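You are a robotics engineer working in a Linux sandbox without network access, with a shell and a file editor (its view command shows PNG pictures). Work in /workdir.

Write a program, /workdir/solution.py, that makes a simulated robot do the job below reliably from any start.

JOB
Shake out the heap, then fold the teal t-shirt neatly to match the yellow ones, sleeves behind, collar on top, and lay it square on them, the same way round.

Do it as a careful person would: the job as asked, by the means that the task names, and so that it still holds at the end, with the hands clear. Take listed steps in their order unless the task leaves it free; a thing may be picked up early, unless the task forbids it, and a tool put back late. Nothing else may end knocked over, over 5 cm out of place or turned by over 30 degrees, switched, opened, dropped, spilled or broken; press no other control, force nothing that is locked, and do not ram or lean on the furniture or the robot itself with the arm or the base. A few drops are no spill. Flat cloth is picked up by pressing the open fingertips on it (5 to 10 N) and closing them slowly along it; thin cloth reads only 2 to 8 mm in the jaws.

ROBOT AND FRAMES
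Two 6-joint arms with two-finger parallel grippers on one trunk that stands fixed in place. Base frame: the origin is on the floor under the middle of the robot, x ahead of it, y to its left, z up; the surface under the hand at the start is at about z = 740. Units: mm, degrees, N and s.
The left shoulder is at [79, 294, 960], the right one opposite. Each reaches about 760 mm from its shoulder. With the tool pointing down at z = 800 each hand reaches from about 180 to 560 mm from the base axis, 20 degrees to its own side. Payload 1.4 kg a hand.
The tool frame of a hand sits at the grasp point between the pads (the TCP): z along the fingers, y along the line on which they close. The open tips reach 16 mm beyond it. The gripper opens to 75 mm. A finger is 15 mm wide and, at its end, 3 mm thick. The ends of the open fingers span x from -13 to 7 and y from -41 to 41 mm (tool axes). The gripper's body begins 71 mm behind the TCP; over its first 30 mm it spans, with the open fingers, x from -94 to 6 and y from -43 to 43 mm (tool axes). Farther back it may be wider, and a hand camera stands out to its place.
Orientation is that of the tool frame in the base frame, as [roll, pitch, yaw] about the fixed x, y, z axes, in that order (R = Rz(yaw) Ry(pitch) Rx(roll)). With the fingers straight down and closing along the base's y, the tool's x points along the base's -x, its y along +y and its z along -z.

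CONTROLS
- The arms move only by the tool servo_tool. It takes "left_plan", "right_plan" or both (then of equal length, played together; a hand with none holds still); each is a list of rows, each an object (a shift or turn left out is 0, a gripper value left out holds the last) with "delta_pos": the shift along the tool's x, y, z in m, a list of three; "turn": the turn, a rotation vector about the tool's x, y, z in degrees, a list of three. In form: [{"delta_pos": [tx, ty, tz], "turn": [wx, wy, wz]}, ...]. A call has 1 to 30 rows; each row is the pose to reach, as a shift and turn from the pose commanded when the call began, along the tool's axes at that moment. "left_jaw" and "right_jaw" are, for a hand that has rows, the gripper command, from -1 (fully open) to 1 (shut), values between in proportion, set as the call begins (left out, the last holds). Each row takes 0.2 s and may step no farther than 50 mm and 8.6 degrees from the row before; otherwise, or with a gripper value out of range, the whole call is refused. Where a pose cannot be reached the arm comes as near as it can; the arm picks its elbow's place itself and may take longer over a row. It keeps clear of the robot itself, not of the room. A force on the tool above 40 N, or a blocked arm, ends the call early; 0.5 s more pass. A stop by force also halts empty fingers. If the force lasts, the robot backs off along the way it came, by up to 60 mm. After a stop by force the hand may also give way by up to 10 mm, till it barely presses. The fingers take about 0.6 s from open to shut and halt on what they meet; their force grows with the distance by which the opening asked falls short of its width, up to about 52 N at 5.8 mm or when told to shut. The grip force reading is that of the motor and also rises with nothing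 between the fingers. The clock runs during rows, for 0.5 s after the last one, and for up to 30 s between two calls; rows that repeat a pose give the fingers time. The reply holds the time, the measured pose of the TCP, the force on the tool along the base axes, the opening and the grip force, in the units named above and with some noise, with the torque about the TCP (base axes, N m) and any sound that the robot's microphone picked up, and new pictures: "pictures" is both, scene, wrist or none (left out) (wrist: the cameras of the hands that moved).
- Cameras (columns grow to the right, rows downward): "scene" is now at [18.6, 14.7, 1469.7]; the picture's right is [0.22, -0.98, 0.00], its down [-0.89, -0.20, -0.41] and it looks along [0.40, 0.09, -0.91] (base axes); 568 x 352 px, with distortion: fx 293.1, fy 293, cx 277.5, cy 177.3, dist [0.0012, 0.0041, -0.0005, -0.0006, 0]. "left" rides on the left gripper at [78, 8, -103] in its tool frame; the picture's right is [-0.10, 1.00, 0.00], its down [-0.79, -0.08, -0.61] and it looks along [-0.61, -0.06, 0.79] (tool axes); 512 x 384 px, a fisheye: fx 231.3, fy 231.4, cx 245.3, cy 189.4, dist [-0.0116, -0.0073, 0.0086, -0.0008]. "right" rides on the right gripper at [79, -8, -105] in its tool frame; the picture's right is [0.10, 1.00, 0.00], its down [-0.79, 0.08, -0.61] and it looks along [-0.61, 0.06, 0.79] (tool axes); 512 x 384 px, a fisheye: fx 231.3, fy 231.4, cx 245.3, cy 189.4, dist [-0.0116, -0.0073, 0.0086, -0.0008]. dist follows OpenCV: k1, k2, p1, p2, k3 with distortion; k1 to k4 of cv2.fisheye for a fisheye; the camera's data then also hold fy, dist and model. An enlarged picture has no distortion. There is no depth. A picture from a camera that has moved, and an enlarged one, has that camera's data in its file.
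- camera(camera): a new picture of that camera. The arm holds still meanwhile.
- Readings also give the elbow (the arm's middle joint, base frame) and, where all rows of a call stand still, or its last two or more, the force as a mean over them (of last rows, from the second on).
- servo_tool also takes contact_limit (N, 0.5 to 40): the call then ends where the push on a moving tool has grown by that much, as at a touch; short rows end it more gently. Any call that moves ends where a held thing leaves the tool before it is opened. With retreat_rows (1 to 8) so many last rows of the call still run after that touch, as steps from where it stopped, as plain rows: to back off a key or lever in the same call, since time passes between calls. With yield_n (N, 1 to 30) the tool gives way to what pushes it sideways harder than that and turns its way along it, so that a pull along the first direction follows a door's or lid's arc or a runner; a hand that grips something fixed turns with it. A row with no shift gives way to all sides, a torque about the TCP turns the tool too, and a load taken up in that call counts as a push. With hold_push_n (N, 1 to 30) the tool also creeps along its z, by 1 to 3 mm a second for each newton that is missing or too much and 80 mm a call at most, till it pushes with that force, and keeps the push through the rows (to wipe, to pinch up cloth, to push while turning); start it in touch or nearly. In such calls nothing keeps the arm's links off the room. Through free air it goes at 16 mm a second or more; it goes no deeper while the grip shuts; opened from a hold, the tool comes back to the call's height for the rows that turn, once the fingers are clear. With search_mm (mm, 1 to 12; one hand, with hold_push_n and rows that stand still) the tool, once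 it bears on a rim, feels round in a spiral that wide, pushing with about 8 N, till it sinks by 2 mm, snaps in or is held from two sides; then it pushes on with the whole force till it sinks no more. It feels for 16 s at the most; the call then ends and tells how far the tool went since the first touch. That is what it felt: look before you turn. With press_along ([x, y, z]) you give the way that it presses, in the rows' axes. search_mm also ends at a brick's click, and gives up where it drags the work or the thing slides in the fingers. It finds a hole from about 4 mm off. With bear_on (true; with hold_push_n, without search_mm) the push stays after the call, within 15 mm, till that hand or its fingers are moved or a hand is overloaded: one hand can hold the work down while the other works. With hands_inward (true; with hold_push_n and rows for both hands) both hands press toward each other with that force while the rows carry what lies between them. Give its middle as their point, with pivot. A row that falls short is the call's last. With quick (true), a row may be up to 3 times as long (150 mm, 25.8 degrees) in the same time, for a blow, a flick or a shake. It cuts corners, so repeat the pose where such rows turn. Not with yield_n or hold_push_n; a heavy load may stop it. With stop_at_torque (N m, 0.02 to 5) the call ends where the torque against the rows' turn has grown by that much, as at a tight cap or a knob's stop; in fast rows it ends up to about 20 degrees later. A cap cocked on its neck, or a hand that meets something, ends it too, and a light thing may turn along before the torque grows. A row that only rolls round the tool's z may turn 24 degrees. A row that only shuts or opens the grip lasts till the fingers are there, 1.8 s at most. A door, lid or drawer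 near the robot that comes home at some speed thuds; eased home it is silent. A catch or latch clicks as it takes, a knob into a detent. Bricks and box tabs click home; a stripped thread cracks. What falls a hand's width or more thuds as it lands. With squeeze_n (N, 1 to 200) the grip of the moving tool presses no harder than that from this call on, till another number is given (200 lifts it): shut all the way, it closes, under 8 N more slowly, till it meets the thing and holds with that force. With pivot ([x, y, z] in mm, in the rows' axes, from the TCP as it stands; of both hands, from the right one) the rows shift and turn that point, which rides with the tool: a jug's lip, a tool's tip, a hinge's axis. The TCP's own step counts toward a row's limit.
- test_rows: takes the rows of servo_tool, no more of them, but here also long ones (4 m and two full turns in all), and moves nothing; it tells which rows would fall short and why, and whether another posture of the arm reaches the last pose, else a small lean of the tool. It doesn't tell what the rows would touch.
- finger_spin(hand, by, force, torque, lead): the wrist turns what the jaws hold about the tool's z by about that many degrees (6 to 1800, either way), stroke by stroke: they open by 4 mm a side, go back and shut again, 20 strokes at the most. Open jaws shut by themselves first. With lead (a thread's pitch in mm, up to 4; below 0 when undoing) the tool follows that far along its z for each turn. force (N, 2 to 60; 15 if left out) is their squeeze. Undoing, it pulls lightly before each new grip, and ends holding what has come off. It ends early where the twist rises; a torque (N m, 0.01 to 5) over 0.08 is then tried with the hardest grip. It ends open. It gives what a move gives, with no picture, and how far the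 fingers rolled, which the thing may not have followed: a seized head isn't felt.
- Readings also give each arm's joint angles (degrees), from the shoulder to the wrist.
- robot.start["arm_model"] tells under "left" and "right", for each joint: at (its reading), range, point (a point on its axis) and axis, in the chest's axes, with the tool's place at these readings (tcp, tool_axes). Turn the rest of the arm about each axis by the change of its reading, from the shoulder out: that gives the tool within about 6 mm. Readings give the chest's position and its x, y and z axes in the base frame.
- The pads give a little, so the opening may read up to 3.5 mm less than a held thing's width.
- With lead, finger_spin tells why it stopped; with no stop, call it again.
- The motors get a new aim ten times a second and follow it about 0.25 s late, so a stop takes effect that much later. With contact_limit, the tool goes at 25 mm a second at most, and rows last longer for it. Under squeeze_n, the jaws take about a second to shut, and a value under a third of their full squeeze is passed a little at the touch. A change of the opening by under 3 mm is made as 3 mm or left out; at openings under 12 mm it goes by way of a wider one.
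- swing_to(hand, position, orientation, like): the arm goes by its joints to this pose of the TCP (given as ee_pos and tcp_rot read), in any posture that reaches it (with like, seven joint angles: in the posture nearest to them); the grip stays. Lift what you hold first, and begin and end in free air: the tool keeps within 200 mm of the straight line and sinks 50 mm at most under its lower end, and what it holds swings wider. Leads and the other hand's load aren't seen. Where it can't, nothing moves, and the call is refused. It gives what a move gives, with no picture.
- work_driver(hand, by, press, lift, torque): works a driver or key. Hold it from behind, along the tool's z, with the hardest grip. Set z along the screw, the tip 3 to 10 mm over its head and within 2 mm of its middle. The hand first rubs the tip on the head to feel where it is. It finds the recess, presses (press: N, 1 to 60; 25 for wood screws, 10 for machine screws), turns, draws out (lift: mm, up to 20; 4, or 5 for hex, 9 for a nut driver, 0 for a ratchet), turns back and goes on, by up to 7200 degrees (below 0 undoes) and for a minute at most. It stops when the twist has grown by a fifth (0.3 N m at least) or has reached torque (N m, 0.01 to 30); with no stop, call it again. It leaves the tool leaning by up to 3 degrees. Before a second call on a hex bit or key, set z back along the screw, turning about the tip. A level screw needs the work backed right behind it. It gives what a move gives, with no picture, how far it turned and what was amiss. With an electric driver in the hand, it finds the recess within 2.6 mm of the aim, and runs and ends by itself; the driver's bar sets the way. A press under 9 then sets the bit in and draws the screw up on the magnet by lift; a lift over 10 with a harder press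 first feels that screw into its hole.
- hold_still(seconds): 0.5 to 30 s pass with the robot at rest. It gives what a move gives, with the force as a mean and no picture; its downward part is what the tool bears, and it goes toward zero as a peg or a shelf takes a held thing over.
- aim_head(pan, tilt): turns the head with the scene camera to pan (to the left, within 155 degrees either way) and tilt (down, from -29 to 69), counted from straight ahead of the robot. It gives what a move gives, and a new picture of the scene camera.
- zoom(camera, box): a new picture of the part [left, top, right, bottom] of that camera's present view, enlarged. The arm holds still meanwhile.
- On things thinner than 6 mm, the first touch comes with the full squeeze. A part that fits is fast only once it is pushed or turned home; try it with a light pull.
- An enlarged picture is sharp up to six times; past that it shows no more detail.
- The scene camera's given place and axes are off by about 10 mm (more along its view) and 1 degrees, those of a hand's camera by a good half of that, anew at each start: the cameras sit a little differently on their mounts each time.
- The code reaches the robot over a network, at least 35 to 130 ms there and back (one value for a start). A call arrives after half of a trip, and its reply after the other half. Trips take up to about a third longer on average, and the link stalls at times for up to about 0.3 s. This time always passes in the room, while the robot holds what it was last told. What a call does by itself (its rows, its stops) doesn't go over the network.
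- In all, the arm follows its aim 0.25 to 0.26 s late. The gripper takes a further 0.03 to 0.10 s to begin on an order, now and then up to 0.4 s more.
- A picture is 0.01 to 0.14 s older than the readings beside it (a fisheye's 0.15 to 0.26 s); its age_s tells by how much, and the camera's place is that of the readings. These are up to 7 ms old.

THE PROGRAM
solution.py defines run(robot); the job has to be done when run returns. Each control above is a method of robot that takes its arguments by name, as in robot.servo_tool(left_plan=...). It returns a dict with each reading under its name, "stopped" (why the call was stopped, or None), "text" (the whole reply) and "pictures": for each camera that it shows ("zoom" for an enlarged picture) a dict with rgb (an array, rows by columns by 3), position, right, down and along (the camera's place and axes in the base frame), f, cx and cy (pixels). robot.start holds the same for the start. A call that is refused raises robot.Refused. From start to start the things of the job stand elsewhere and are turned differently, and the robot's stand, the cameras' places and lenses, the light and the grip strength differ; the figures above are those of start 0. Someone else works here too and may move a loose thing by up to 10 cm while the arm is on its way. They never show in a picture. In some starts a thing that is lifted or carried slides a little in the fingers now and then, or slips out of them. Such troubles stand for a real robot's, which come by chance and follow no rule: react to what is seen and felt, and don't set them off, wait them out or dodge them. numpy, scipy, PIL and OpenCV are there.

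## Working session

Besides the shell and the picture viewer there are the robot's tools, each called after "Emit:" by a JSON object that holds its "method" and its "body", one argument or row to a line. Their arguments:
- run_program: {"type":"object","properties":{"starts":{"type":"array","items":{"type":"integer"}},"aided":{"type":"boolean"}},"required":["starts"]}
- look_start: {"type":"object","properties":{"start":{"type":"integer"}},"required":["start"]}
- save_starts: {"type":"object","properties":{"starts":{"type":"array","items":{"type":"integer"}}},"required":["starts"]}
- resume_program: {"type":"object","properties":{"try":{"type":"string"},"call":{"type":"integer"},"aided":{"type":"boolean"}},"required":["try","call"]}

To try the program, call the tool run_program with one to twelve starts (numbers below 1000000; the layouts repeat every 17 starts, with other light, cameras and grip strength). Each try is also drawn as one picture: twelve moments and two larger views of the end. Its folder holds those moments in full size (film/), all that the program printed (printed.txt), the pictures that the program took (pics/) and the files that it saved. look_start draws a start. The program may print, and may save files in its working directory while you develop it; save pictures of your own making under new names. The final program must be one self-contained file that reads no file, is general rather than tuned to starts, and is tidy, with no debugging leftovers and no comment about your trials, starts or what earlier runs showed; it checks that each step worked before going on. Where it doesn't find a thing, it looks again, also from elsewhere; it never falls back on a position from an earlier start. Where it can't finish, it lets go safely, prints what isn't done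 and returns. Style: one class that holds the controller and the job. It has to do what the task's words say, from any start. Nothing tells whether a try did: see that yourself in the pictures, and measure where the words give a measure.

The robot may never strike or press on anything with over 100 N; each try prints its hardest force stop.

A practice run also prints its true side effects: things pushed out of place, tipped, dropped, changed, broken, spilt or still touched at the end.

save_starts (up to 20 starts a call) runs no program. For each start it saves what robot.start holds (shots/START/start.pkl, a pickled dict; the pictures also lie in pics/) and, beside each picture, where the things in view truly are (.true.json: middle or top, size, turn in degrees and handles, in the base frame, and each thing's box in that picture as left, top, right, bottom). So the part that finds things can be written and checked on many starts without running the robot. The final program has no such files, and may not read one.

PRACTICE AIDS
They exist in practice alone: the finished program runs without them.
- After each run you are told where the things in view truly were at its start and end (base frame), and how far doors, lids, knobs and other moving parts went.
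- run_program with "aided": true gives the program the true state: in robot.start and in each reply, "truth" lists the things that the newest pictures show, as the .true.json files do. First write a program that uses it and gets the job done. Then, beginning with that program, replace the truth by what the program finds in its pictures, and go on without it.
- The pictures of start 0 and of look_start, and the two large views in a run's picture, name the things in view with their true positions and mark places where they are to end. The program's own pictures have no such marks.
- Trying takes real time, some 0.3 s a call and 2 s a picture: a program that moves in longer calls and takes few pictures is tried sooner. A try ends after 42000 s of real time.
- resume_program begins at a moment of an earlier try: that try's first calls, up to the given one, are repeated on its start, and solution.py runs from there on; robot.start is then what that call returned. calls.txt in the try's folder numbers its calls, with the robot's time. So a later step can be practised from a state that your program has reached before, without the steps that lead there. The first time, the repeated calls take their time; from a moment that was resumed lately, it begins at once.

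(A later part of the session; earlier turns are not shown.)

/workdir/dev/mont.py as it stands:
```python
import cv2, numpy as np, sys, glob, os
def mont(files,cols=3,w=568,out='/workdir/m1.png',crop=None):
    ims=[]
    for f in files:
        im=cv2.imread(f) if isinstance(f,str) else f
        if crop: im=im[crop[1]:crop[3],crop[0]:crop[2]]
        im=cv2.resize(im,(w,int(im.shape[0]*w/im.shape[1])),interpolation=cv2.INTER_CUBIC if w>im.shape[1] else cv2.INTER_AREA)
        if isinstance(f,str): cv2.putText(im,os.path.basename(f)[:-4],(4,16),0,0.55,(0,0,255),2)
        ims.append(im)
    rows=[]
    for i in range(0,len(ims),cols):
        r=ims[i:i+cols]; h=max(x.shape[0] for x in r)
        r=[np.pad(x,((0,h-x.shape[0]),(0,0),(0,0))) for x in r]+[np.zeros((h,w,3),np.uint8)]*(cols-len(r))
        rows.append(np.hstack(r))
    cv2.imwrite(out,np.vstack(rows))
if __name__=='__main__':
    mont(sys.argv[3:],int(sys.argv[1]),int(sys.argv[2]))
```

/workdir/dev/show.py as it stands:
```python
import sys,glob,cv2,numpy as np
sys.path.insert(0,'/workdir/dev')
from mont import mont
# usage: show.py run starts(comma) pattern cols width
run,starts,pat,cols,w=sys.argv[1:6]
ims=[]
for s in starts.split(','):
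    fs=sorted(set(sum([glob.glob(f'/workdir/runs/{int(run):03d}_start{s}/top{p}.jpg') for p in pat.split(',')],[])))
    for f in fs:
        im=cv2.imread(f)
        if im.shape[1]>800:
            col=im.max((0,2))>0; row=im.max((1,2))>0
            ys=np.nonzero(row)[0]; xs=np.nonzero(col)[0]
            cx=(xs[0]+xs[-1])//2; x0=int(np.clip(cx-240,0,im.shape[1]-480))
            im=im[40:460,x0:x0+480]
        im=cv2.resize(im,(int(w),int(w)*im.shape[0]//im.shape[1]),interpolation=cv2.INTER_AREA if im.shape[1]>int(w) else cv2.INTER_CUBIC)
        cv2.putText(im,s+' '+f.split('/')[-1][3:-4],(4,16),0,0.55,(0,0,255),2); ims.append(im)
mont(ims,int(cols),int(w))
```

View /workdir/m2.png

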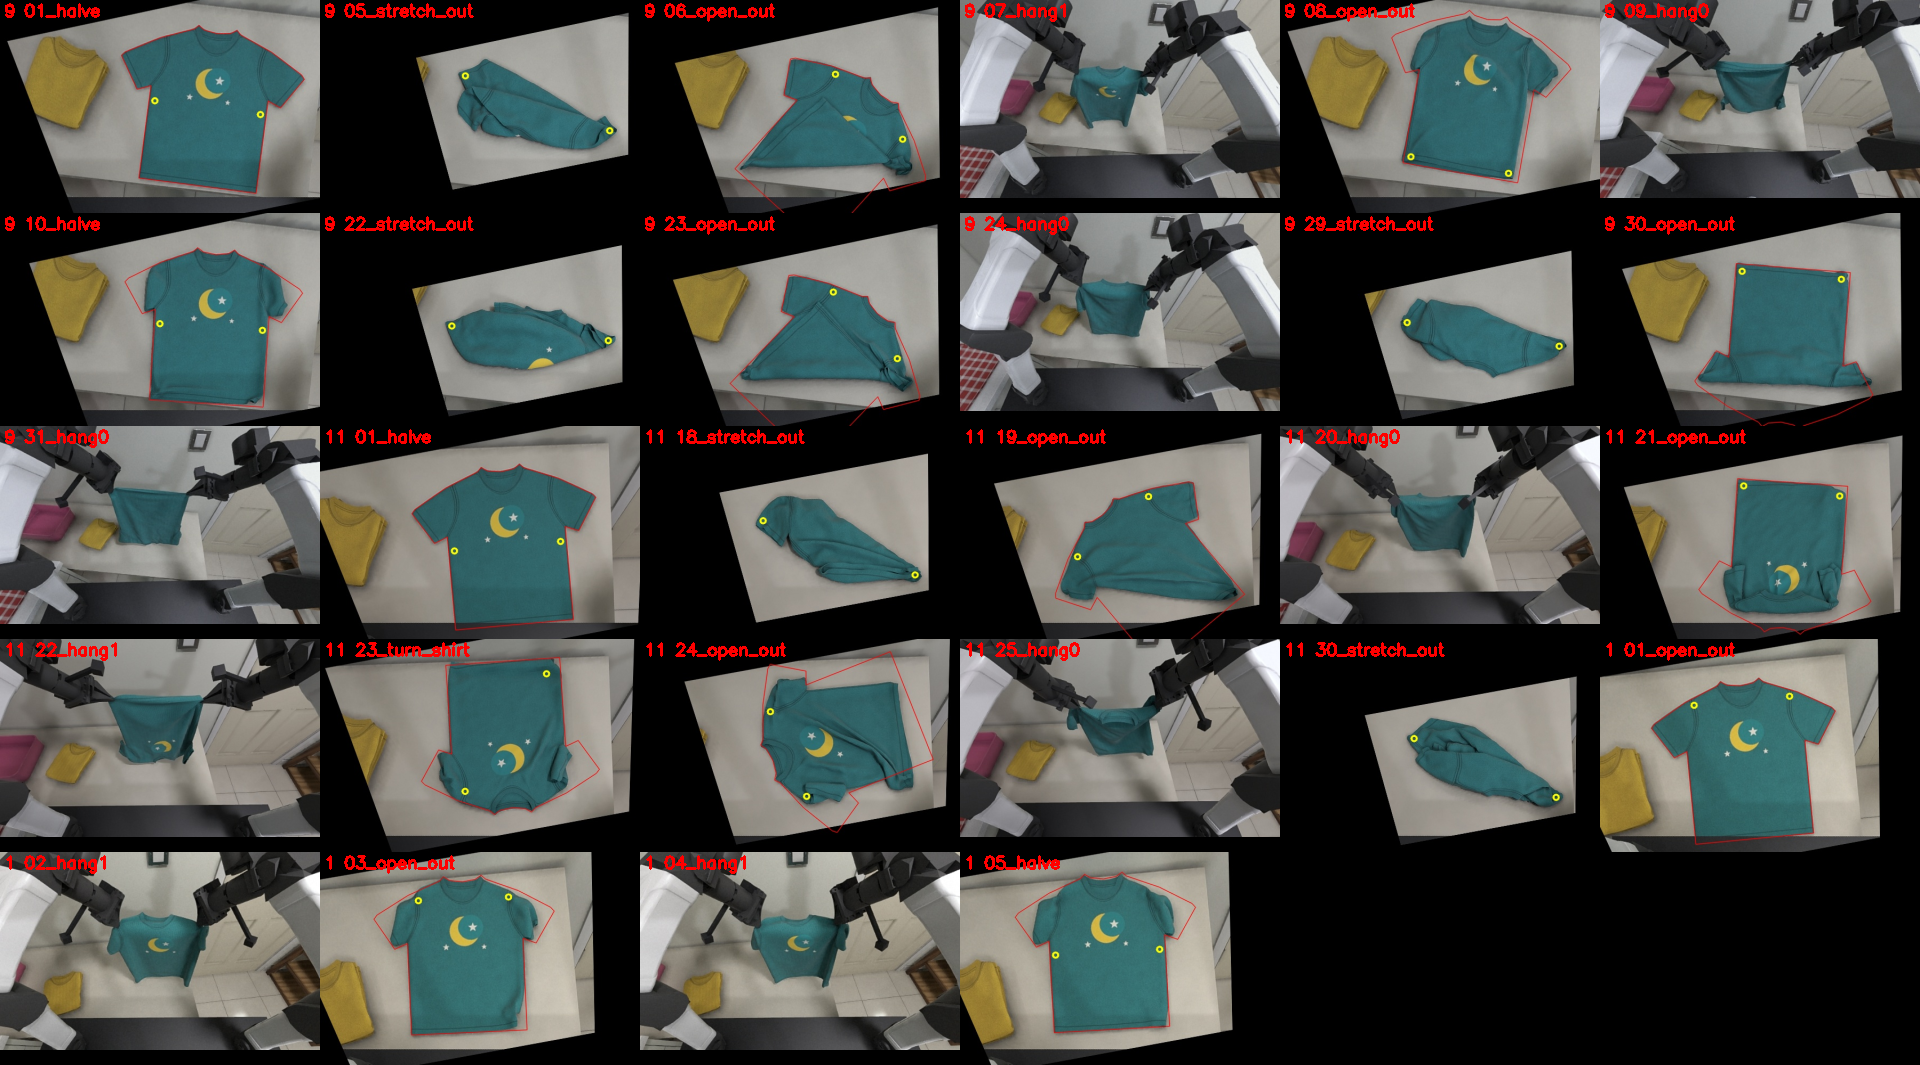

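View /workdir/m1.png

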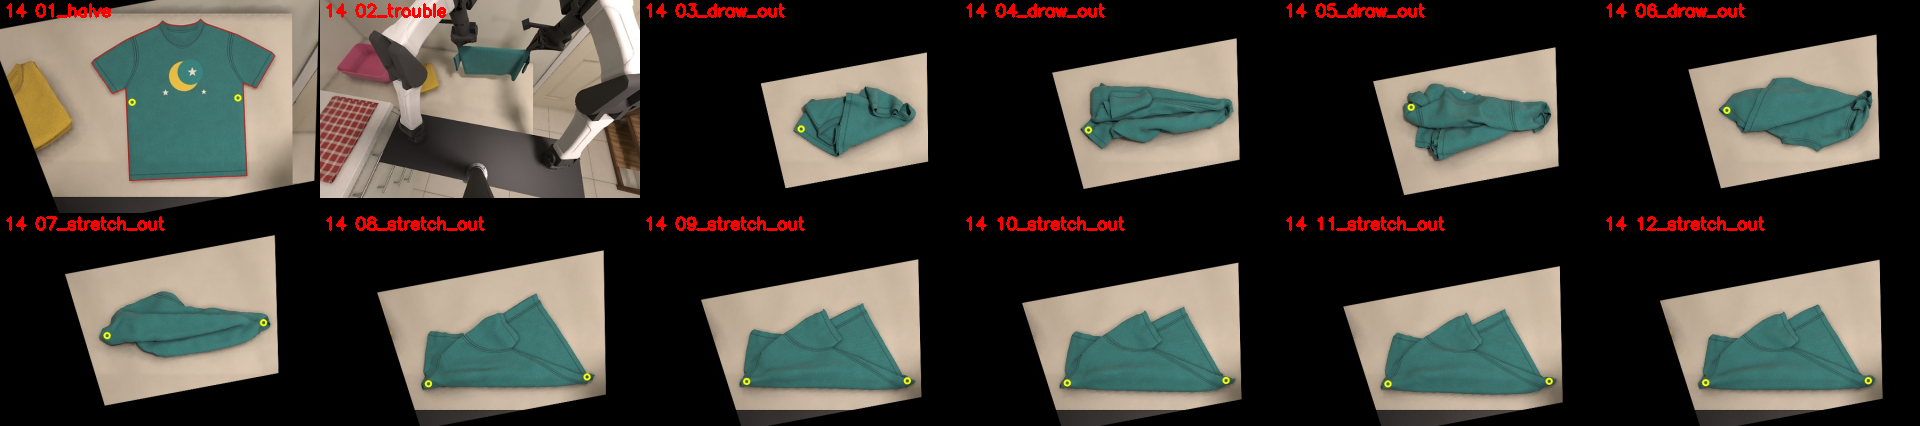

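```bash
cd /workdir; for s in 0 1 4 8 10 13 15; do echo == $s; grep "^PILE\|SLIDE\|push\|STACK\|JUDGE\|LAID\|HOME\|FIT" runs/019_start$s/log.txt | cut -c1-230; done; python3 dev/show.py 19 0,1,4,8,10,13,15 '*lay_on*,*laid*,*home*' 6 320
```

```text
== 0
PILE [438.1 489.6  32.7] [([441.0, 492.0], 33.0), ([448.0, 497.0], 30.0)]
  FIT [443.   75.7   3.2  -0.6  -0.5] print gaps 0.4 1.0 [] [1, 1, 1, 1, 1, 1]
  FIT [ 381.2 -124.3   53.9   -0.8   -0.1] print gaps 6.0 17.0 [212.5 215.8] [35, 35, 27, 26, 5, 3]
PILE [438.  489.6  32.8] [([441.0, 492.0], 33.0), ([448.0, 497.0], 30.0)]
SLIDE to [465.  267.7  17. ]
PILE [464.9 268.9  17.3] [([467.0, 269.0], 18.0), ([477.0, 283.0], 15.0)]
  FIT [ 381.2 -124.2   53.9   -0.9   -0. ] print gaps 6.1 16.0 [212.5 215.8] [35, 35, 27, 26, 5, 3]
JUDGE [] edges [[-95.0, 105.0], [-92.0, 99.0]] extremes [[-108.0, 114.0], [-95.0, 100.0]] pile [464.9 268.9  17.3]
LAID centre [-13   1  14] top 51.0 neck [103 -12   1] corners [98 57] [ 53 -13] [-7 52] [ 10 -12] open 0.27
  push [ 90.  73. 222.  13.] cost 14 opening 75 -69/-15/0
STACK [412.6 469.5  36.7] expected [438.  489.6  30.6] home [438.  489.6  32.8] [([415.0, 472.0], 35.0), ([421.0, 474.0], 34.0)]
HOME centre [-12   2  13] top 50.0 neck [104 -12   1] corners [98 60] [ 55 -10] [-6 54] [ 13 -10] open 0.27
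  push [ 0.  3. 32. -3.] cost 17 opening 0 -56/0/20
STACK [434.4 485.3  36. ] expected [438.  489.6  33.8] home [438.  489.6  32.8] [([437.0, 488.0], 35.0), ([435.0, 485.0], 34.0)]
HOME centre [-12   2  13] top 49.0 neck [103 -13   1] corners [99 59] [ 55 -12] [-5 54] [ 13 -10] open 0.28
== 1
PILE [307.4 488.7  16.4] [([306.0, 492.0], 18.0), ([315.0, 505.0], 15.0)]
  FIT [395.8 130.3   5.4   0.   -0.1] print gaps 0.5 2.0 [] [10, 1, 1, 1, 1, 1]
  FIT [446.8 134.7   2.6  -1.8  -2.4] print gaps 7.0 4.0 [] [1, 15, 1, 2, 7, 10]
  FIT [455.1 129.7   3.2  -1.8  -2.3] print gaps 6.9 2.0 [] [2, 3, 2, 2, 8, 14]
  FIT [ 366.8 -135.8   48.3   -1.7   -0.7] print gaps 11.9 10.0 [205.4 215.3] [35, 35, 27, 35, 2, 5]
PILE [307.6 488.7  16.5] [([306.0, 492.0], 18.0), ([315.0, 505.0], 15.0)]
SLIDE to [440.  256.2  17. ]
PILE [445.7 259.5  12.1] [([446.0, 260.0], 12.0), ([457.0, 271.0], 10.0)]
  FIT [ 366.7 -135.8   48.2   -1.6   -0.8] print gaps 12.1 11.0 [206.2 215. ] [35, 35, 27, 35, 2, 5]
JUDGE [] edges [[-104.0, 114.0], [-93.0, 105.0]] extremes [[-106.0, 121.0], [-94.0, 108.0]] pile [445.7 259.5  12.1]
LAID centre [-4  5 13] top 41.0 neck [111   0   0] corners [79 40] [ 79 -17] [27 49] [ 0 -9] open 0.29
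  push [ 90. 105. 268.   8.] cost 17 opening 75 -76/-15/0
STACK [353.7 498.9  19.5] expected [307.6 488.7  20.2] home [307.6 488.7  16.5] [([357.0, 497.0], 20.0), ([367.0, 506.0], 20.0)]
HOME centre [-5  7 13] top 39.0 neck [111  -1   0] corners [79 41] [ 77 -15] [26 50] [-1 -7] open 0.29
  push [180. 174.  47.  -3.] cost 34 opening 75 17/-10/0
STACK [304.5 478.   21.8] expected [307.6 488.7  16.6] home [307.6 488.7  16.5] [([307.0, 477.0], 22.0), ([317.0, 485.0], 22.0)]
HOME centre [-5  7 13] top 39.0 neck [110  -1   0] corners [79 40] [ 78 -16] [26 50] [-1 -7] open 0.29
== 4
PILE [387.5 460.    7.2] [([389.0, 464.0], 8.0), ([400.0, 473.0], 5.0)]
  FIT [450.3  52.6   1.6  -0.4  -0.3] print gaps 0.4 1.0 [] [1, 1, 1, 1, 1, 1]
  FIT [ 376.2 -133.8   54.1   -0.1   -0.4] print gaps 7.2 17.0 [217.5 214.1] [35, 35, 26, 27, 6, 6]
PILE [387.5 460.    7.2] [([389.0, 464.0], 8.0), ([400.0, 473.0], 5.0)]
SLIDE to [440.  258.2  17. ]
PILE [441.  255.8  18.5] [([444.0, 256.0], 19.0), ([452.0, 268.0], 16.0)]
  FIT [ 376.4 -133.8   54.1   -0.1   -0.5] print gaps 7.2 18.0 [217.4 214. ] [35, 35, 26, 27, 6, 6]
JUDGE [] edges [[-113.0, 102.0], [-100.0, 104.0]] extremes [[-130.0, 111.0], [-103.0, 107.0]] pile [441.  255.8  18.5]
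LAID centre [-18   5  11] top 45.0 neck [100   1   1] corners [85 43] [ 51 -10] [-25  40] [ -4 -17] open 0.3
  push [ 90.  93. 211. -13.] cost 15 opening 75 -75/-15/0
STACK [387.2 459.1  10.3] expected [387.5 460.    5.8] home [387.5 460.    7.2] [([390.0, 456.0], 11.0), ([401.0, 466.0], 11.0)]
HOME centre [-18   8  11] top 43.0 neck [100   0   1] corners [85 43] [ 50 -10] [-23  42] [ -3 -16] open 0.3
== 8
PILE [417.2 479.4  14.2] [([420.0, 485.0], 15.0), ([430.0, 497.0], 12.0)]
  FIT [450.1  23.    4.2  -0.8  -0.6] print gaps 0.4 1.0 [] [1, 1, 1, 1, 1, 0]
  FIT [ 373.1 -127.7   55.8   -0.6   -1.1] print gaps 6.8 21.0 [217. 216.] [35, 35, 26, 27, 7, 7]
PILE [417.2 479.6  14.1] [([420.0, 485.0], 15.0), ([430.0, 497.0], 12.0)]
SLIDE to [440.  264.3   9. ]
PILE [440.5 254.8  11.6] [([443.0, 256.0], 12.0), ([454.0, 268.0], 9.0)]
  FIT [ 372.8 -127.8   55.7   -0.5   -1.4] print gaps 6.7 21.0 [217.5 215.9] [35, 35, 26, 27, 7, 7]
JUDGE ["its edges do not meet the pile's"] edges [[-80.0, 114.0], [-91.0, 100.0]] extremes [[-86.0, 125.0], [-97.0, 103.0]] pile [440.5 254.8  11.6]
LAID centre [ 0  2 15] top 53.0 neck [113   7   0] corners [107  51] [ 68 -13] [ 9 46] [ 23 -20] open 0.26
  push [ 90.  84. 226.   0.] cost 14 opening 75 -78/-15/0
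STACK [411.5 477.3  14.7] expected [417.2 479.6  11.6] home [417.2 479.6  14.1] [([415.0, 477.0], 16.0), ([424.0, 486.0], 15.0)]
HOME centre [ 2  2 15] top 53.0 neck [114   5   0] corners [107  51] [ 68 -12] [ 9 47] [ 23 -20] open 0.26
== 10
PILE [527.8 458.7 -29.8] [([529.0, 467.0], -30.0), ([539.0, 465.0], -32.0)]
  FIT [418.2  -6.6 -12.9  -0.2  -0.1] print gaps 0.4 1.0 [] [1, 6, 1, 1, 1, 1]
  FIT [ 374.3 -135.3   56.1   -0.2   -0.9] print gaps 7.2 24.0 [218.9 218.2] [35, 35, 29, 28, 9, 5]
PILE [527.7 458.7 -29.7] [([529.0, 467.0], -30.0), ([539.0, 465.0], -32.0)]
SLIDE to [465.  256.7   9. ]
PILE [452.  256.2   6.1] [([455.0, 258.0], 7.0), ([465.0, 266.0], 4.0)]
  FIT [ 374.2 -135.1   56.1   -0.2   -0.9] print gaps 7.2 24.0 [219.1 217.9] [35, 35, 29, 28, 9, 5]
JUDGE [] edges [[-100.0, 111.0], [-93.0, 105.0]] extremes [[-108.0, 130.0], [-96.0, 108.0]] pile [452.  256.2   6.1]
LAID centre [-4  5 11] top 44.0 neck [110  -4   2] corners [104  57] [ 79 -12] [30 50] [ -5 -14] open 0.29
  push [ 90.  80. 216. -32.] cost 40 opening 75 -92/-15/0
STACK [509.5 459.  -19.9] expected [527.7 458.7 -26.3] home [527.7 458.7 -29.7] [([512.0, 460.0], -19.0), ([516.0, 449.0], -19.0)]
HOME centre [-4  5 11] top 43.0 neck [112  -5   2] corners [104  56] [ 80 -12] [31 50] [ -4 -14] open 0.29
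== 13
PILE [245.8 496.9  19. ] [([245.0, 500.0], 20.0), ([253.0, 514.0], 17.0)]
  FIT [414.1 105.7   7.5  -0.8  -0.5] print gaps 0.4 1.0 [] [2, 1, 1, 1, 1, 1]
  FIT [ 381.2 -130.6   53.7    0.4   -0.9] print gaps 8.1 27.0 [231.4 216.9] [35, 35, 26, 30, 11, 9]
PILE [246.  496.9  19.3] [([245.0, 500.0], 20.0), ([253.0, 514.0], 17.0)]
SLIDE to [440.  261.4  17. ]
PILE [450.  257.2  17. ] [([453.0, 258.0], 17.0), ([462.0, 271.0], 15.0)]
  FIT [ 381.3 -130.6   53.7    0.4   -0.9] print gaps 8.1 27.0 [231.5 216.9] [35, 35, 27, 30, 11, 9]
JUDGE [] edges [[-101.0, 109.0], [-97.0, 96.0]] extremes [[-112.0, 122.0], [-99.0, 101.0]] pile [450.  257.2  17. ]
LAID centre [-10   2  12] top 42.0 neck [103  16   7] corners [86 31] [ 87 -37] [ 2 35] [  4 -30] open 0.28
  push [ 90. 113. 315.   0.] cost 29 opening 75 -73/-10/0
STACK [347.  518.6   7.5] expected [246.  496.9  17. ] home [246.  496.9  19.3] [([352.0, 520.0], 6.0), ([364.0, 521.0], 7.0)]
HOME centre [-11   2  12] top 42.0 neck [102  15   7] corners [86 31] [ 87 -37] [ 2 36] [  3 -29] open 0.28
  push [180. 178. 103.  12.] cost 47 opening 75 14/-10/0
STACK [253.1 494.7  17.6] expected [246.  496.9  19.9] home [246.  496.9  19.3] [([258.0, 497.0], 16.0), ([301.0, 514.0], 13.0)]
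HOME centre [-11   2  12] top 42.0 neck [101  16   7] corners [85 32] [ 86 -37] [ 2 36] [  3 -29] open 0.28
== 15
PILE [524.4 413.7   1.3] [([525.0, 418.0], 1.0), ([537.0, 426.0], -1.0)]
  FIT [447.8  24.   -7.4  -0.3  -0.4] print gaps 0.5 1.0 [] [1, 1, 1, 1, 1, 1]
  FIT [ 384.5 -131.7   52.1   -2.9   -0.7] print gaps 7.3 10.0 [217.7 214.7] [35, 35, 26, 30, 3, 10]
PILE [524.4 413.7   1.3] [([525.0, 418.0], 1.0), ([537.0, 426.0], -1.0)]
SLIDE to [465.  260.3   9. ]
PILE [461.  269.4   7.6] [([461.0, 271.0], 8.0), ([472.0, 283.0], 5.0)]
  FIT [ 384.3 -131.7   52.1   -2.8   -0.7] print gaps 7.3 10.0 [218.2 214.8] [35, 35, 26, 30, 3, 10]
JUDGE [] edges [[-111.0, 98.0], [-96.0, 96.0]] extremes [[-115.0, 104.0], [-98.0, 98.0]] pile [461.  269.4   7.6]
LAID centre [-14   0  13] top 43.0 neck [100 -10   1] corners [76 12] [ 74 -32] [-4 47] [ -2 -19] open 0.28
  push [ 90.  66. 157.  -9.] cost 15 opening 75 -86/-15/0
STACK [486.3 411.8  -1. ] expected [517.8 416.3  -1.9] home [524.4 413.7   1.3] [([486.0, 412.0], -1.0), ([495.0, 416.0], -1.0)]
HOME centre [-14   0  12] top 43.0 neck [100  -8   1] corners [77 13] [ 76 -31] [-4 47] [ -1 -19] open 0.29
  push [ 0.  3. 38.  2.] cost 19 opening 0 -89/0/20
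STACK [532.7 417.5   0.8] expected [524.4 413.7   1.2] home [524.4 413.7   1.3] [([533.0, 417.0], 1.0), ([529.0, 422.0], 1.0)]
HOME centre [-14   1  12] top 43.0 neck [100  -8   1] corners [76 14] [ 75 -29] [-3 48] [  0 -18] open 0.28
```

View /workdir/m1.png

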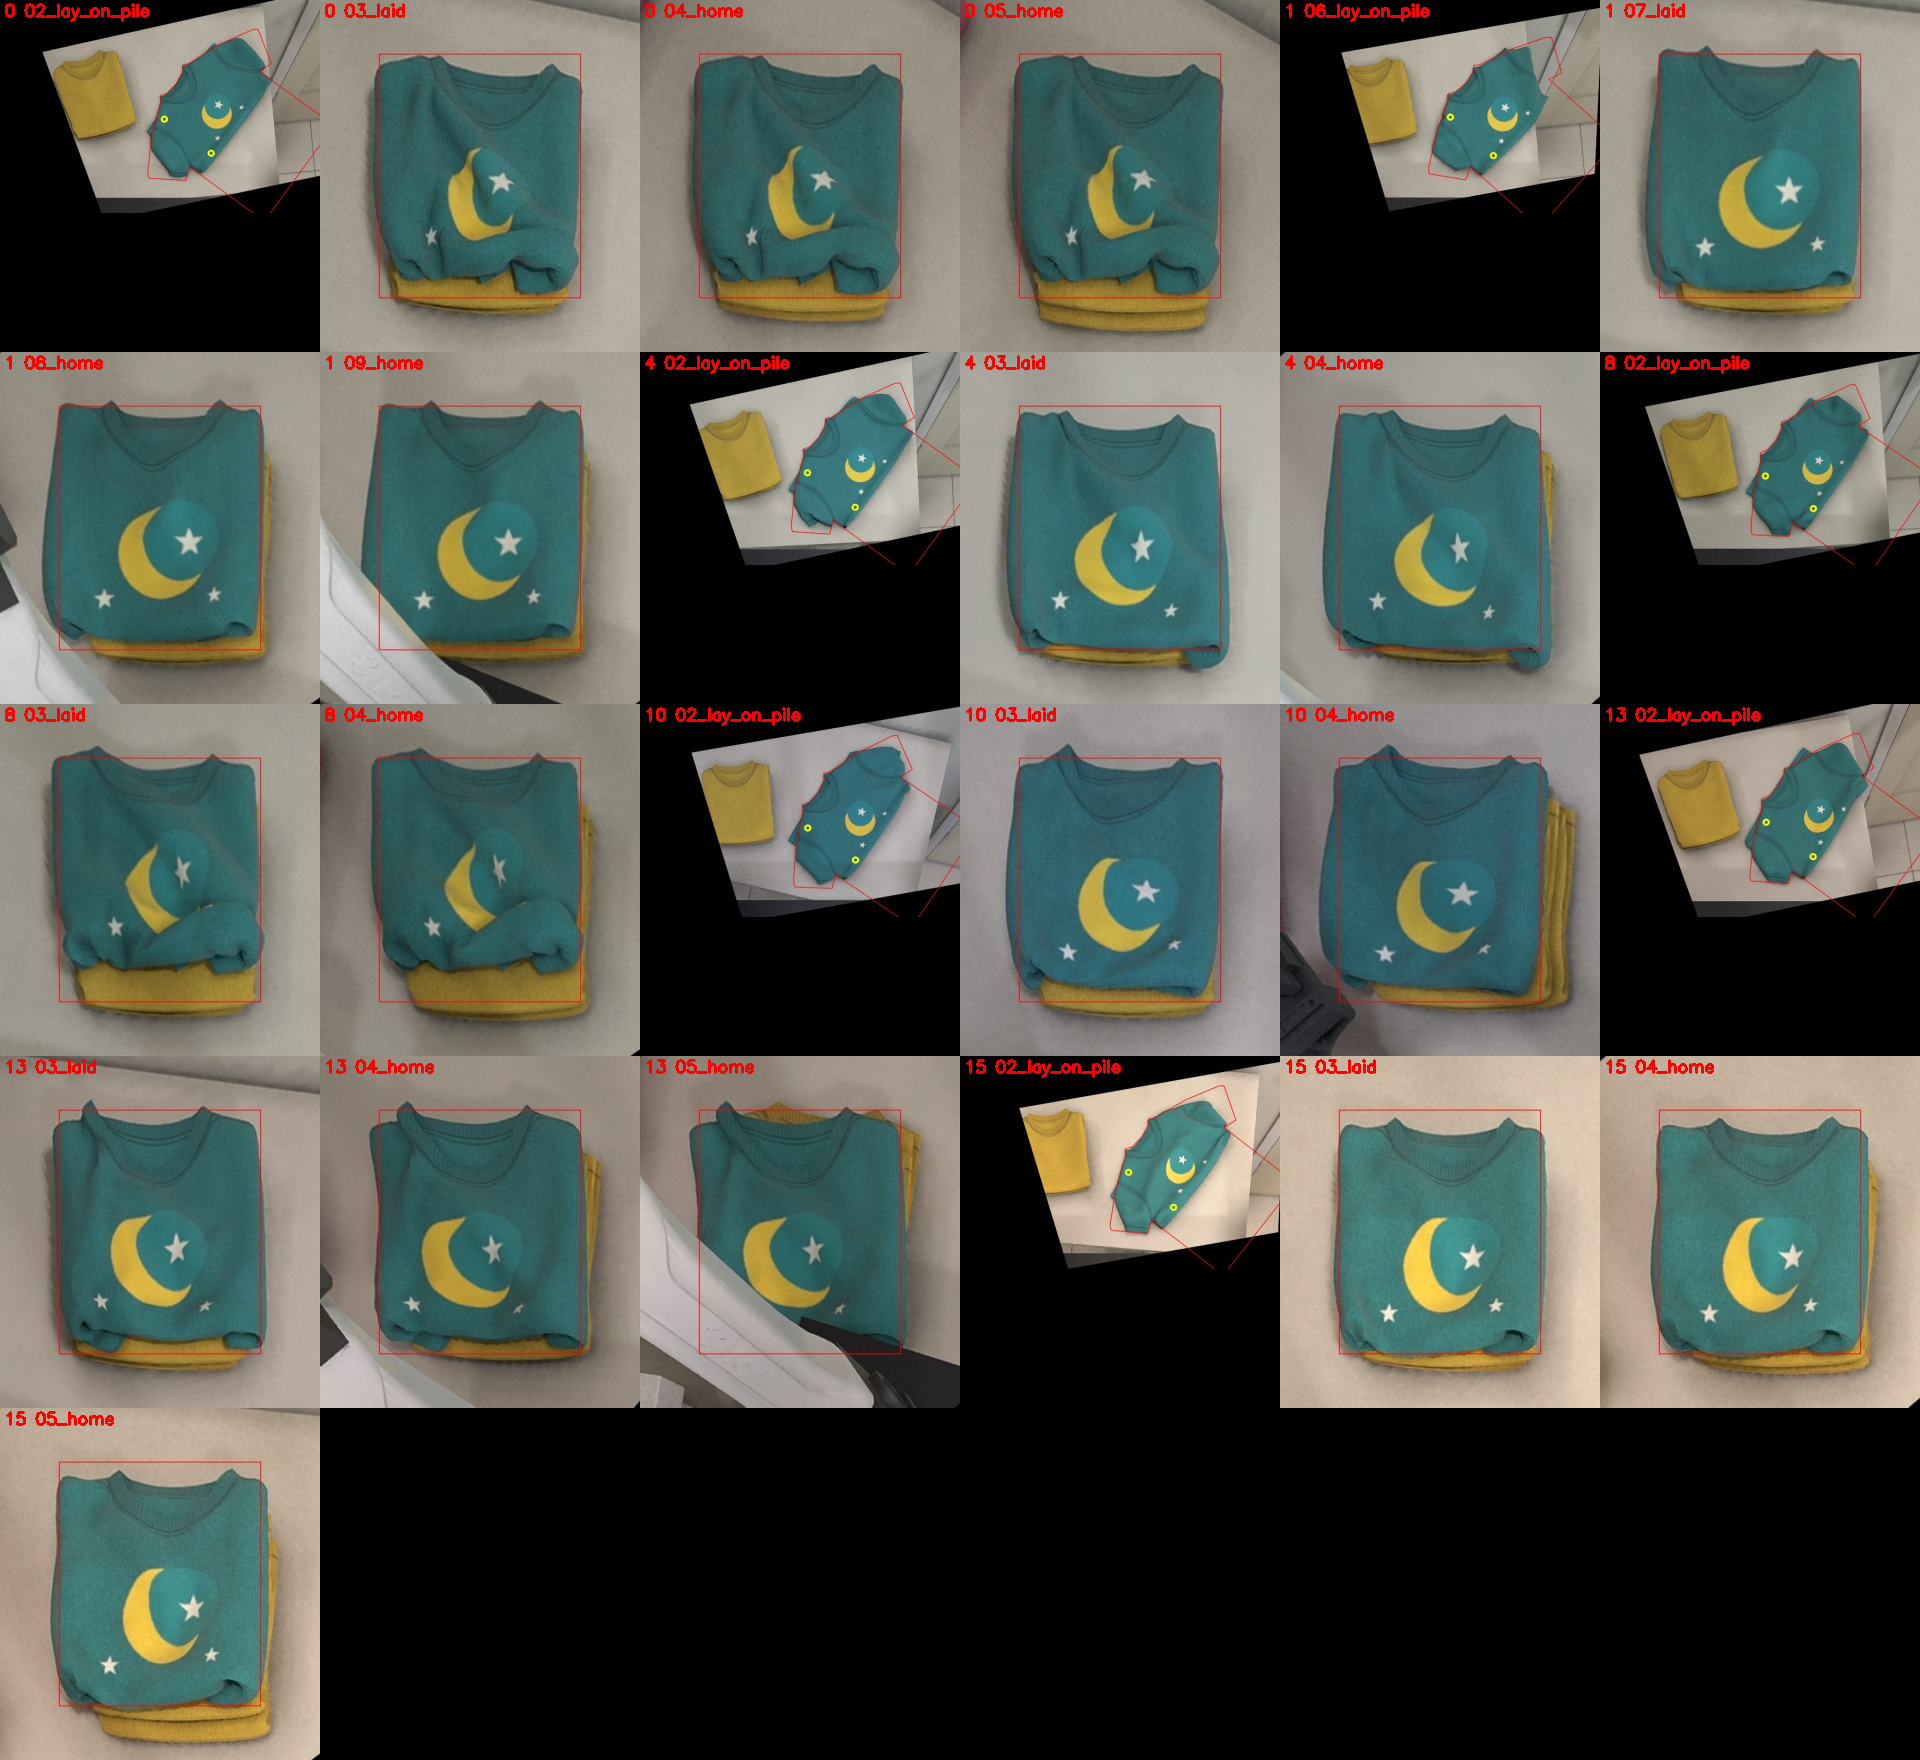

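```bash
cd /workdir; for s in 0 8 1 4 10 13 15; do echo == $s; grep -B1 -A5 "^OP lay_on" runs/019_start$s/log.txt | cut -c1-420; done; ls runs/018_start0 | tr '\n' ' '; cat dev/x18.py 2>/dev/null | head -60; ls dev
```

```text
== 0
  plan 85 r 54/20/0 54/25/0 54/25/10 54/30/20 47/35/30 31/40/40 24/50/50 24/40/50 34/35/40 34/30/30 33/25/30 29/25/30 24/30/30 22/35/30 20/40/30 20/40/30 20/30/20 20/25/10 | l 54/-10/0 54/-5/0 54/-5/-10 54/-5/-20 47/0/-30 41/5/-40 44/10/-40 44/0/-40 34/-5/-40 34/-5/-40 33/0/-30 29/0/-20 24/0/-10 22/0/-10 20/0/0 20/5/0 20/10/0 20/10/0
OP lay_on_pile {'right': array([312.6, -48.6, 741. ]), 'left': array([408.6,  82.9, 741. ])} {'right': '54/20/0', 'left': '54/-10/0'}
  aim r [ 1.5 -5.8 -9.1]
  aim l [ 5.3  2.3 -0.1]
  held t=98.2 real=1627 | r p=[316 -44 752] d=[ 5 -2  0] F=[ 0 -1  1] w=6.5 | l p=[406  72 746] d=[ 3 -8  3] F=[ 8 -3  1] w=7.2
  carried t=109.7 real=2140 | r p=[361 314 818] d=[-1 -2 17] F=[ -7 -13   2] w=6.0 | l p=[514 362 800] d=[-3 -5  8] F=[-13  -2   0] w=7.0
SEE 5 share 0.24 t=117 real=2210 [(0.27, 833.0, [[546, 354], [523, 274], [447, 320], [481, 263]])]
== 8
  plan 76 r 56/20/0 56/25/0 56/25/10 56/25/20 47/30/30 28/35/40 19/40/60 19/35/50 29/30/40 29/25/30 27/25/30 23/25/30 19/25/30 16/30/30 15/35/30 15/35/30 15/30/20 15/25/10 | l 56/-10/0 56/-5/0 56/-5/-10 56/-5/-20 47/0/-30 38/5/-40 39/15/-40 39/5/-40 29/0/-30 29/0/-30 27/0/-20 23/0/-10 19/0/0 16/0/0 15/0/0 15/5/0 15/10/0 15/10/0
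OP lay_on_pile {'right': array([303., -55., 741.]), 'left': array([395. ,  79.8, 741. ])} {'right': '56/20/0', 'left': '56/-10/0'}
  aim r [-5.7 -8.6 -4.4]
  aim l [ 1.3 -3.6 -0.1]
  held t=91.4 real=1532 | r p=[319 -42 752] d=[10  4  4] F=[4 4 1] w=4.3 | l p=[393  79 743] d=[-1 -5  0] F=[1 0 1] w=6.4
  carried t=103.0 real=2135 | r p=[346 312 815] d=[-2 -2 19] F=[ -6 -14   2] w=4.1 | l p=[504 346 802] d=[-1 -6 10] F=[ 0 -2  2] w=6.2
SEE 5 share 0.23 t=110 real=2220 [(0.26, 835.0, [[538, 328], [513, 257], [443, 303], [471, 241]])]
== 1
  plan 70 r 48/20/0 48/25/0 48/25/10 48/25/20 42/30/30 25/35/40 19/40/60 19/35/50 29/30/40 29/25/30 28/25/30 24/25/30 19/25/30 17/30/30 15/35/30 15/40/30 15/30/20 15/25/10 | l 48/-10/0 48/-5/0 48/-5/-10 48/0/-20 42/5/-30 35/10/-40 39/15/-40 39/5/-40 29/0/-30 29/5/-30 28/0/-30 24/0/-20 19/0/-10 17/0/-10 15/0/-10 15/5/-10 15/10/-10 15/10/-10
OP lay_on_pile {'right': array([305.9, -55. , 741. ]), 'left': array([414.2,  66. , 741. ])} {'right': '48/20/0', 'left': '48/-10/0'}
  aim r [0.5 3.1 2.3]
  aim l [ 2.2  2.4 -2. ]
  held t=166.5 real=2735 | r p=[313 -51 743] d=[7 7 2] F=[-1 -1  1] w=5.0 | l p=[412  58 744] d=[ 0 -6 -1] F=[-2  0  0] w=7.0
  carried t=178.5 real=3176 | r p=[352 305 800] d=[ 1 -2 10] F=[ -6 -13   2] w=4.6 | l p=[510 346 806] d=[-3 -7 12] F=[-4 -1  1] w=6.7
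SEE 7 share 0.26 t=186 real=3286 [(0.29, 823.0, [[515, 316], [527, 260], [462, 314], [448, 251]])]
== 4
  plan 67 r 54/20/0 54/25/0 54/25/10 54/30/20 48/35/30 42/40/40 26/45/50 26/40/40 36/30/30 36/25/20 34/25/20 30/25/20 26/30/20 23/35/20 22/40/20 22/40/20 22/30/10 22/25/10 | l 54/-10/0 54/-5/0 54/-5/-10 54/-5/-20 48/0/-30 42/5/-40 46/10/-40 36/5/-40 36/0/-30 36/0/-30 34/0/-20 30/0/-10 26/-5/-10 23/-5/0 22/-5/0 22/0/0 22/5/0 22/5/0
OP lay_on_pile {'right': array([306.9, -60.1, 741. ]), 'left': array([404.2,  74.2, 741. ])} {'right': '54/20/0', 'left': '54/-10/0'}
  aim r [2.3 6.1 4.1]
  aim l [ 0.5  0.3 -0.5]
  held t=87.1 real=1227 | r p=[310 -58 741] d=[6 8 2] F=[-1 -1  1] w=6.7 | l p=[401  71 744] d=[-3 -3  0] F=[ 2 -1  0] w=6.7
  carried t=98.6 real=1888 | r p=[337 282 793] d=[ 3 -6  5] F=[ -4 -13   1] w=6.3 | l p=[487 347 803] d=[-8 -9 10] F=[-4 -2  2] w=6.3
SEE 5 share 0.27 t=105 real=2024 [(0.3, 827.0, [[510, 324], [495, 263], [407, 286], [446, 239]])]
== 10
  plan 73 r 56/20/0 56/25/0 56/25/10 56/30/20 45/35/30 34/40/40 13/45/60 13/35/50 23/30/40 23/25/30 22/25/30 17/25/30 13/30/30 10/35/30 9/40/30 9/45/30 9/35/20 9/30/20 | l 56/-10/0 56/-5/0 56/-5/-10 56/-5/-20 55/-5/-30 44/0/-40 43/5/-50 33/5/-50 23/0/-40 23/0/-40 22/0/-30 17/0/-20 13/0/-10 10/0/0 9/0/0 9/5/0 9/10/0 9/10/0
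OP lay_on_pile {'right': array([304.8, -60.8, 741. ]), 'left': array([395.1,  73.4, 741. ])} {'right': '56/20/0', 'left': '56/-10/0'}
  aim r [-0.1  1.7 -0.3]
  aim l [ 1.3  0.6 -2.8]
  held t=102.6 real=2060 | r p=[317 -62 745] d=[12  0  2] F=[1 0 2] w=6.4 | l p=[389  71 745] d=[-5 -2 -1] F=[-1  1  0] w=6.5
  carried t=114.3 real=2439 | r p=[362 310 801] d=[ 3 -5  8] F=[ -5 -14   2] w=5.1 | l p=[517 335 807] d=[-6 -8 13] F=[-1  0  2] w=6.2
SEE 5 share 0.26 t=122 real=2584 [(0.29, 826.0, [[551, 327], [535, 256], [479, 311], [452, 244]])]
== 13
  plan 72 r 54/20/0 54/25/0 54/25/10 54/30/20 47/35/30 41/40/40 24/45/50 24/40/40 34/30/30 34/25/20 33/25/20 28/25/20 24/30/20 21/35/20 20/40/20 20/40/20 20/30/10 20/25/10 | l 54/-10/0 54/-5/0 54/-5/-10 54/-5/-20 47/0/-30 41/5/-40 44/10/-40 44/5/-30 34/0/-30 34/0/-30 33/0/-20 28/0/-10 24/0/-10 21/5/0 20/5/0 20/5/0 20/10/0 20/10/0
OP lay_on_pile {'right': array([314.3, -54.2, 741. ]), 'left': array([411.3,  77.9, 741. ])} {'right': '54/20/0', 'left': '54/-10/0'}
  aim r [ -0.3 -10.2  -5.5]
  aim l [ 1.6  1.  -3.3]
  held t=96.4 real=1546 | r p=[320 -40 752] d=[6 4 4] F=[2 2 1] w=6.3 | l p=[412  72 746] d=[ 3 -5  0] F=[ 6 -3 -1] w=8.4
  carried t=108.2 real=2147 | r p=[343 309 816] d=[ 2  3 19] F=[-2 -6  3] w=4.8 | l p=[498 347 805] d=[ 1 -6 10] F=[ 0 -1  3] w=7.8
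SEE 5 share 0.26 t=116 real=2240 [(0.28, 824.0, [[529, 312], [548, 247], [447, 294], [466, 232]])]
== 15
  plan 95 r 52/20/0 52/25/0 52/25/10 52/30/20 43/35/30 34/40/50 15/50/60 15/40/50 25/30/40 25/25/30 23/25/30 19/25/30 15/30/30 12/30/40 11/35/40 11/40/40 11/35/30 11/35/20 | l 52/-10/0 52/-5/0 52/-5/-10 52/-5/-20 53/0/-30 44/5/-40 45/10/-40 35/10/-40 25/0/-40 25/0/-40 23/0/-30 19/0/-20 15/0/-20 12/5/-10 11/5/0 11/10/0 11/10/0 11/10/0
OP lay_on_pile {'right': array([317.8, -55.5, 741. ]), 'left': array([416.5,  71.1, 741. ])} {'right': '52/20/0', 'left': '52/-10/0'}
  aim r [3.5 3.8 1. ]
  aim l [ 0.9  3.1 -1.4]
  held t=82.7 real=1220 | r p=[323 -51 744] d=[9 8 2] F=[0 1 1] w=4.6 | l p=[418  61 747] d=[ 3 -7  3] F=[ 7 -2  1] w=5.3
  carried t=94.3 real=1794 | r p=[361 318 800] d=[-1 -6  8] F=[ -8 -13   3] w=4.1 | l p=[521 349 798] d=[-11  -6   5] F=[-14  -2   0] w=5.1
SEE 5 share 0.25 t=101 real=1925 [(0.28, 825.0, [[535, 294], [539, 250], [451, 317], [462, 252]])]
calls.txt film film.png log.txt pics printed.txt solution.py top01_start.jpg top02_pile.jpg top03_pile.jpg top04_halved.jpg top05_above.jpg top06_laid.jpg top07_home.jpg a1.py
a2.py
build.sh
cal1.py
cal2.py
calib_true.pkl
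col.py
e1.py
e2.py
e3.py
flat_mean.png
kin.py
lib0.py
lib1.py
mk.sh
mont.py
nl.py
o1.py
o2.py
o3.py
o4.py
o5.py
o6.py
o7.py
o8.py
o9.py
off.py
p_ctl.py
p_geom.py
p_hand.py
p_op.py
p_pile.py
p_plan.py
p_see.py
p_see2.py
p_shape.py
p_vis.py
s1.py
show.py
solution_run018.py
t.py
v1.py
v2.py
v3.py
v4.py
v5.py
v6.py
v7.py
v8.py
v9.py
vis.py
x_b1.py
x_b2.py
x_base.py
x_dbg.py
x_e4.py
x_e5.py
x_e6.py
x_e7.py
x_ids.py
x_j1.py
x_j2.py
x_k1.py
x_k2.py
x_k3.py
x_run.py
x_top.py
```

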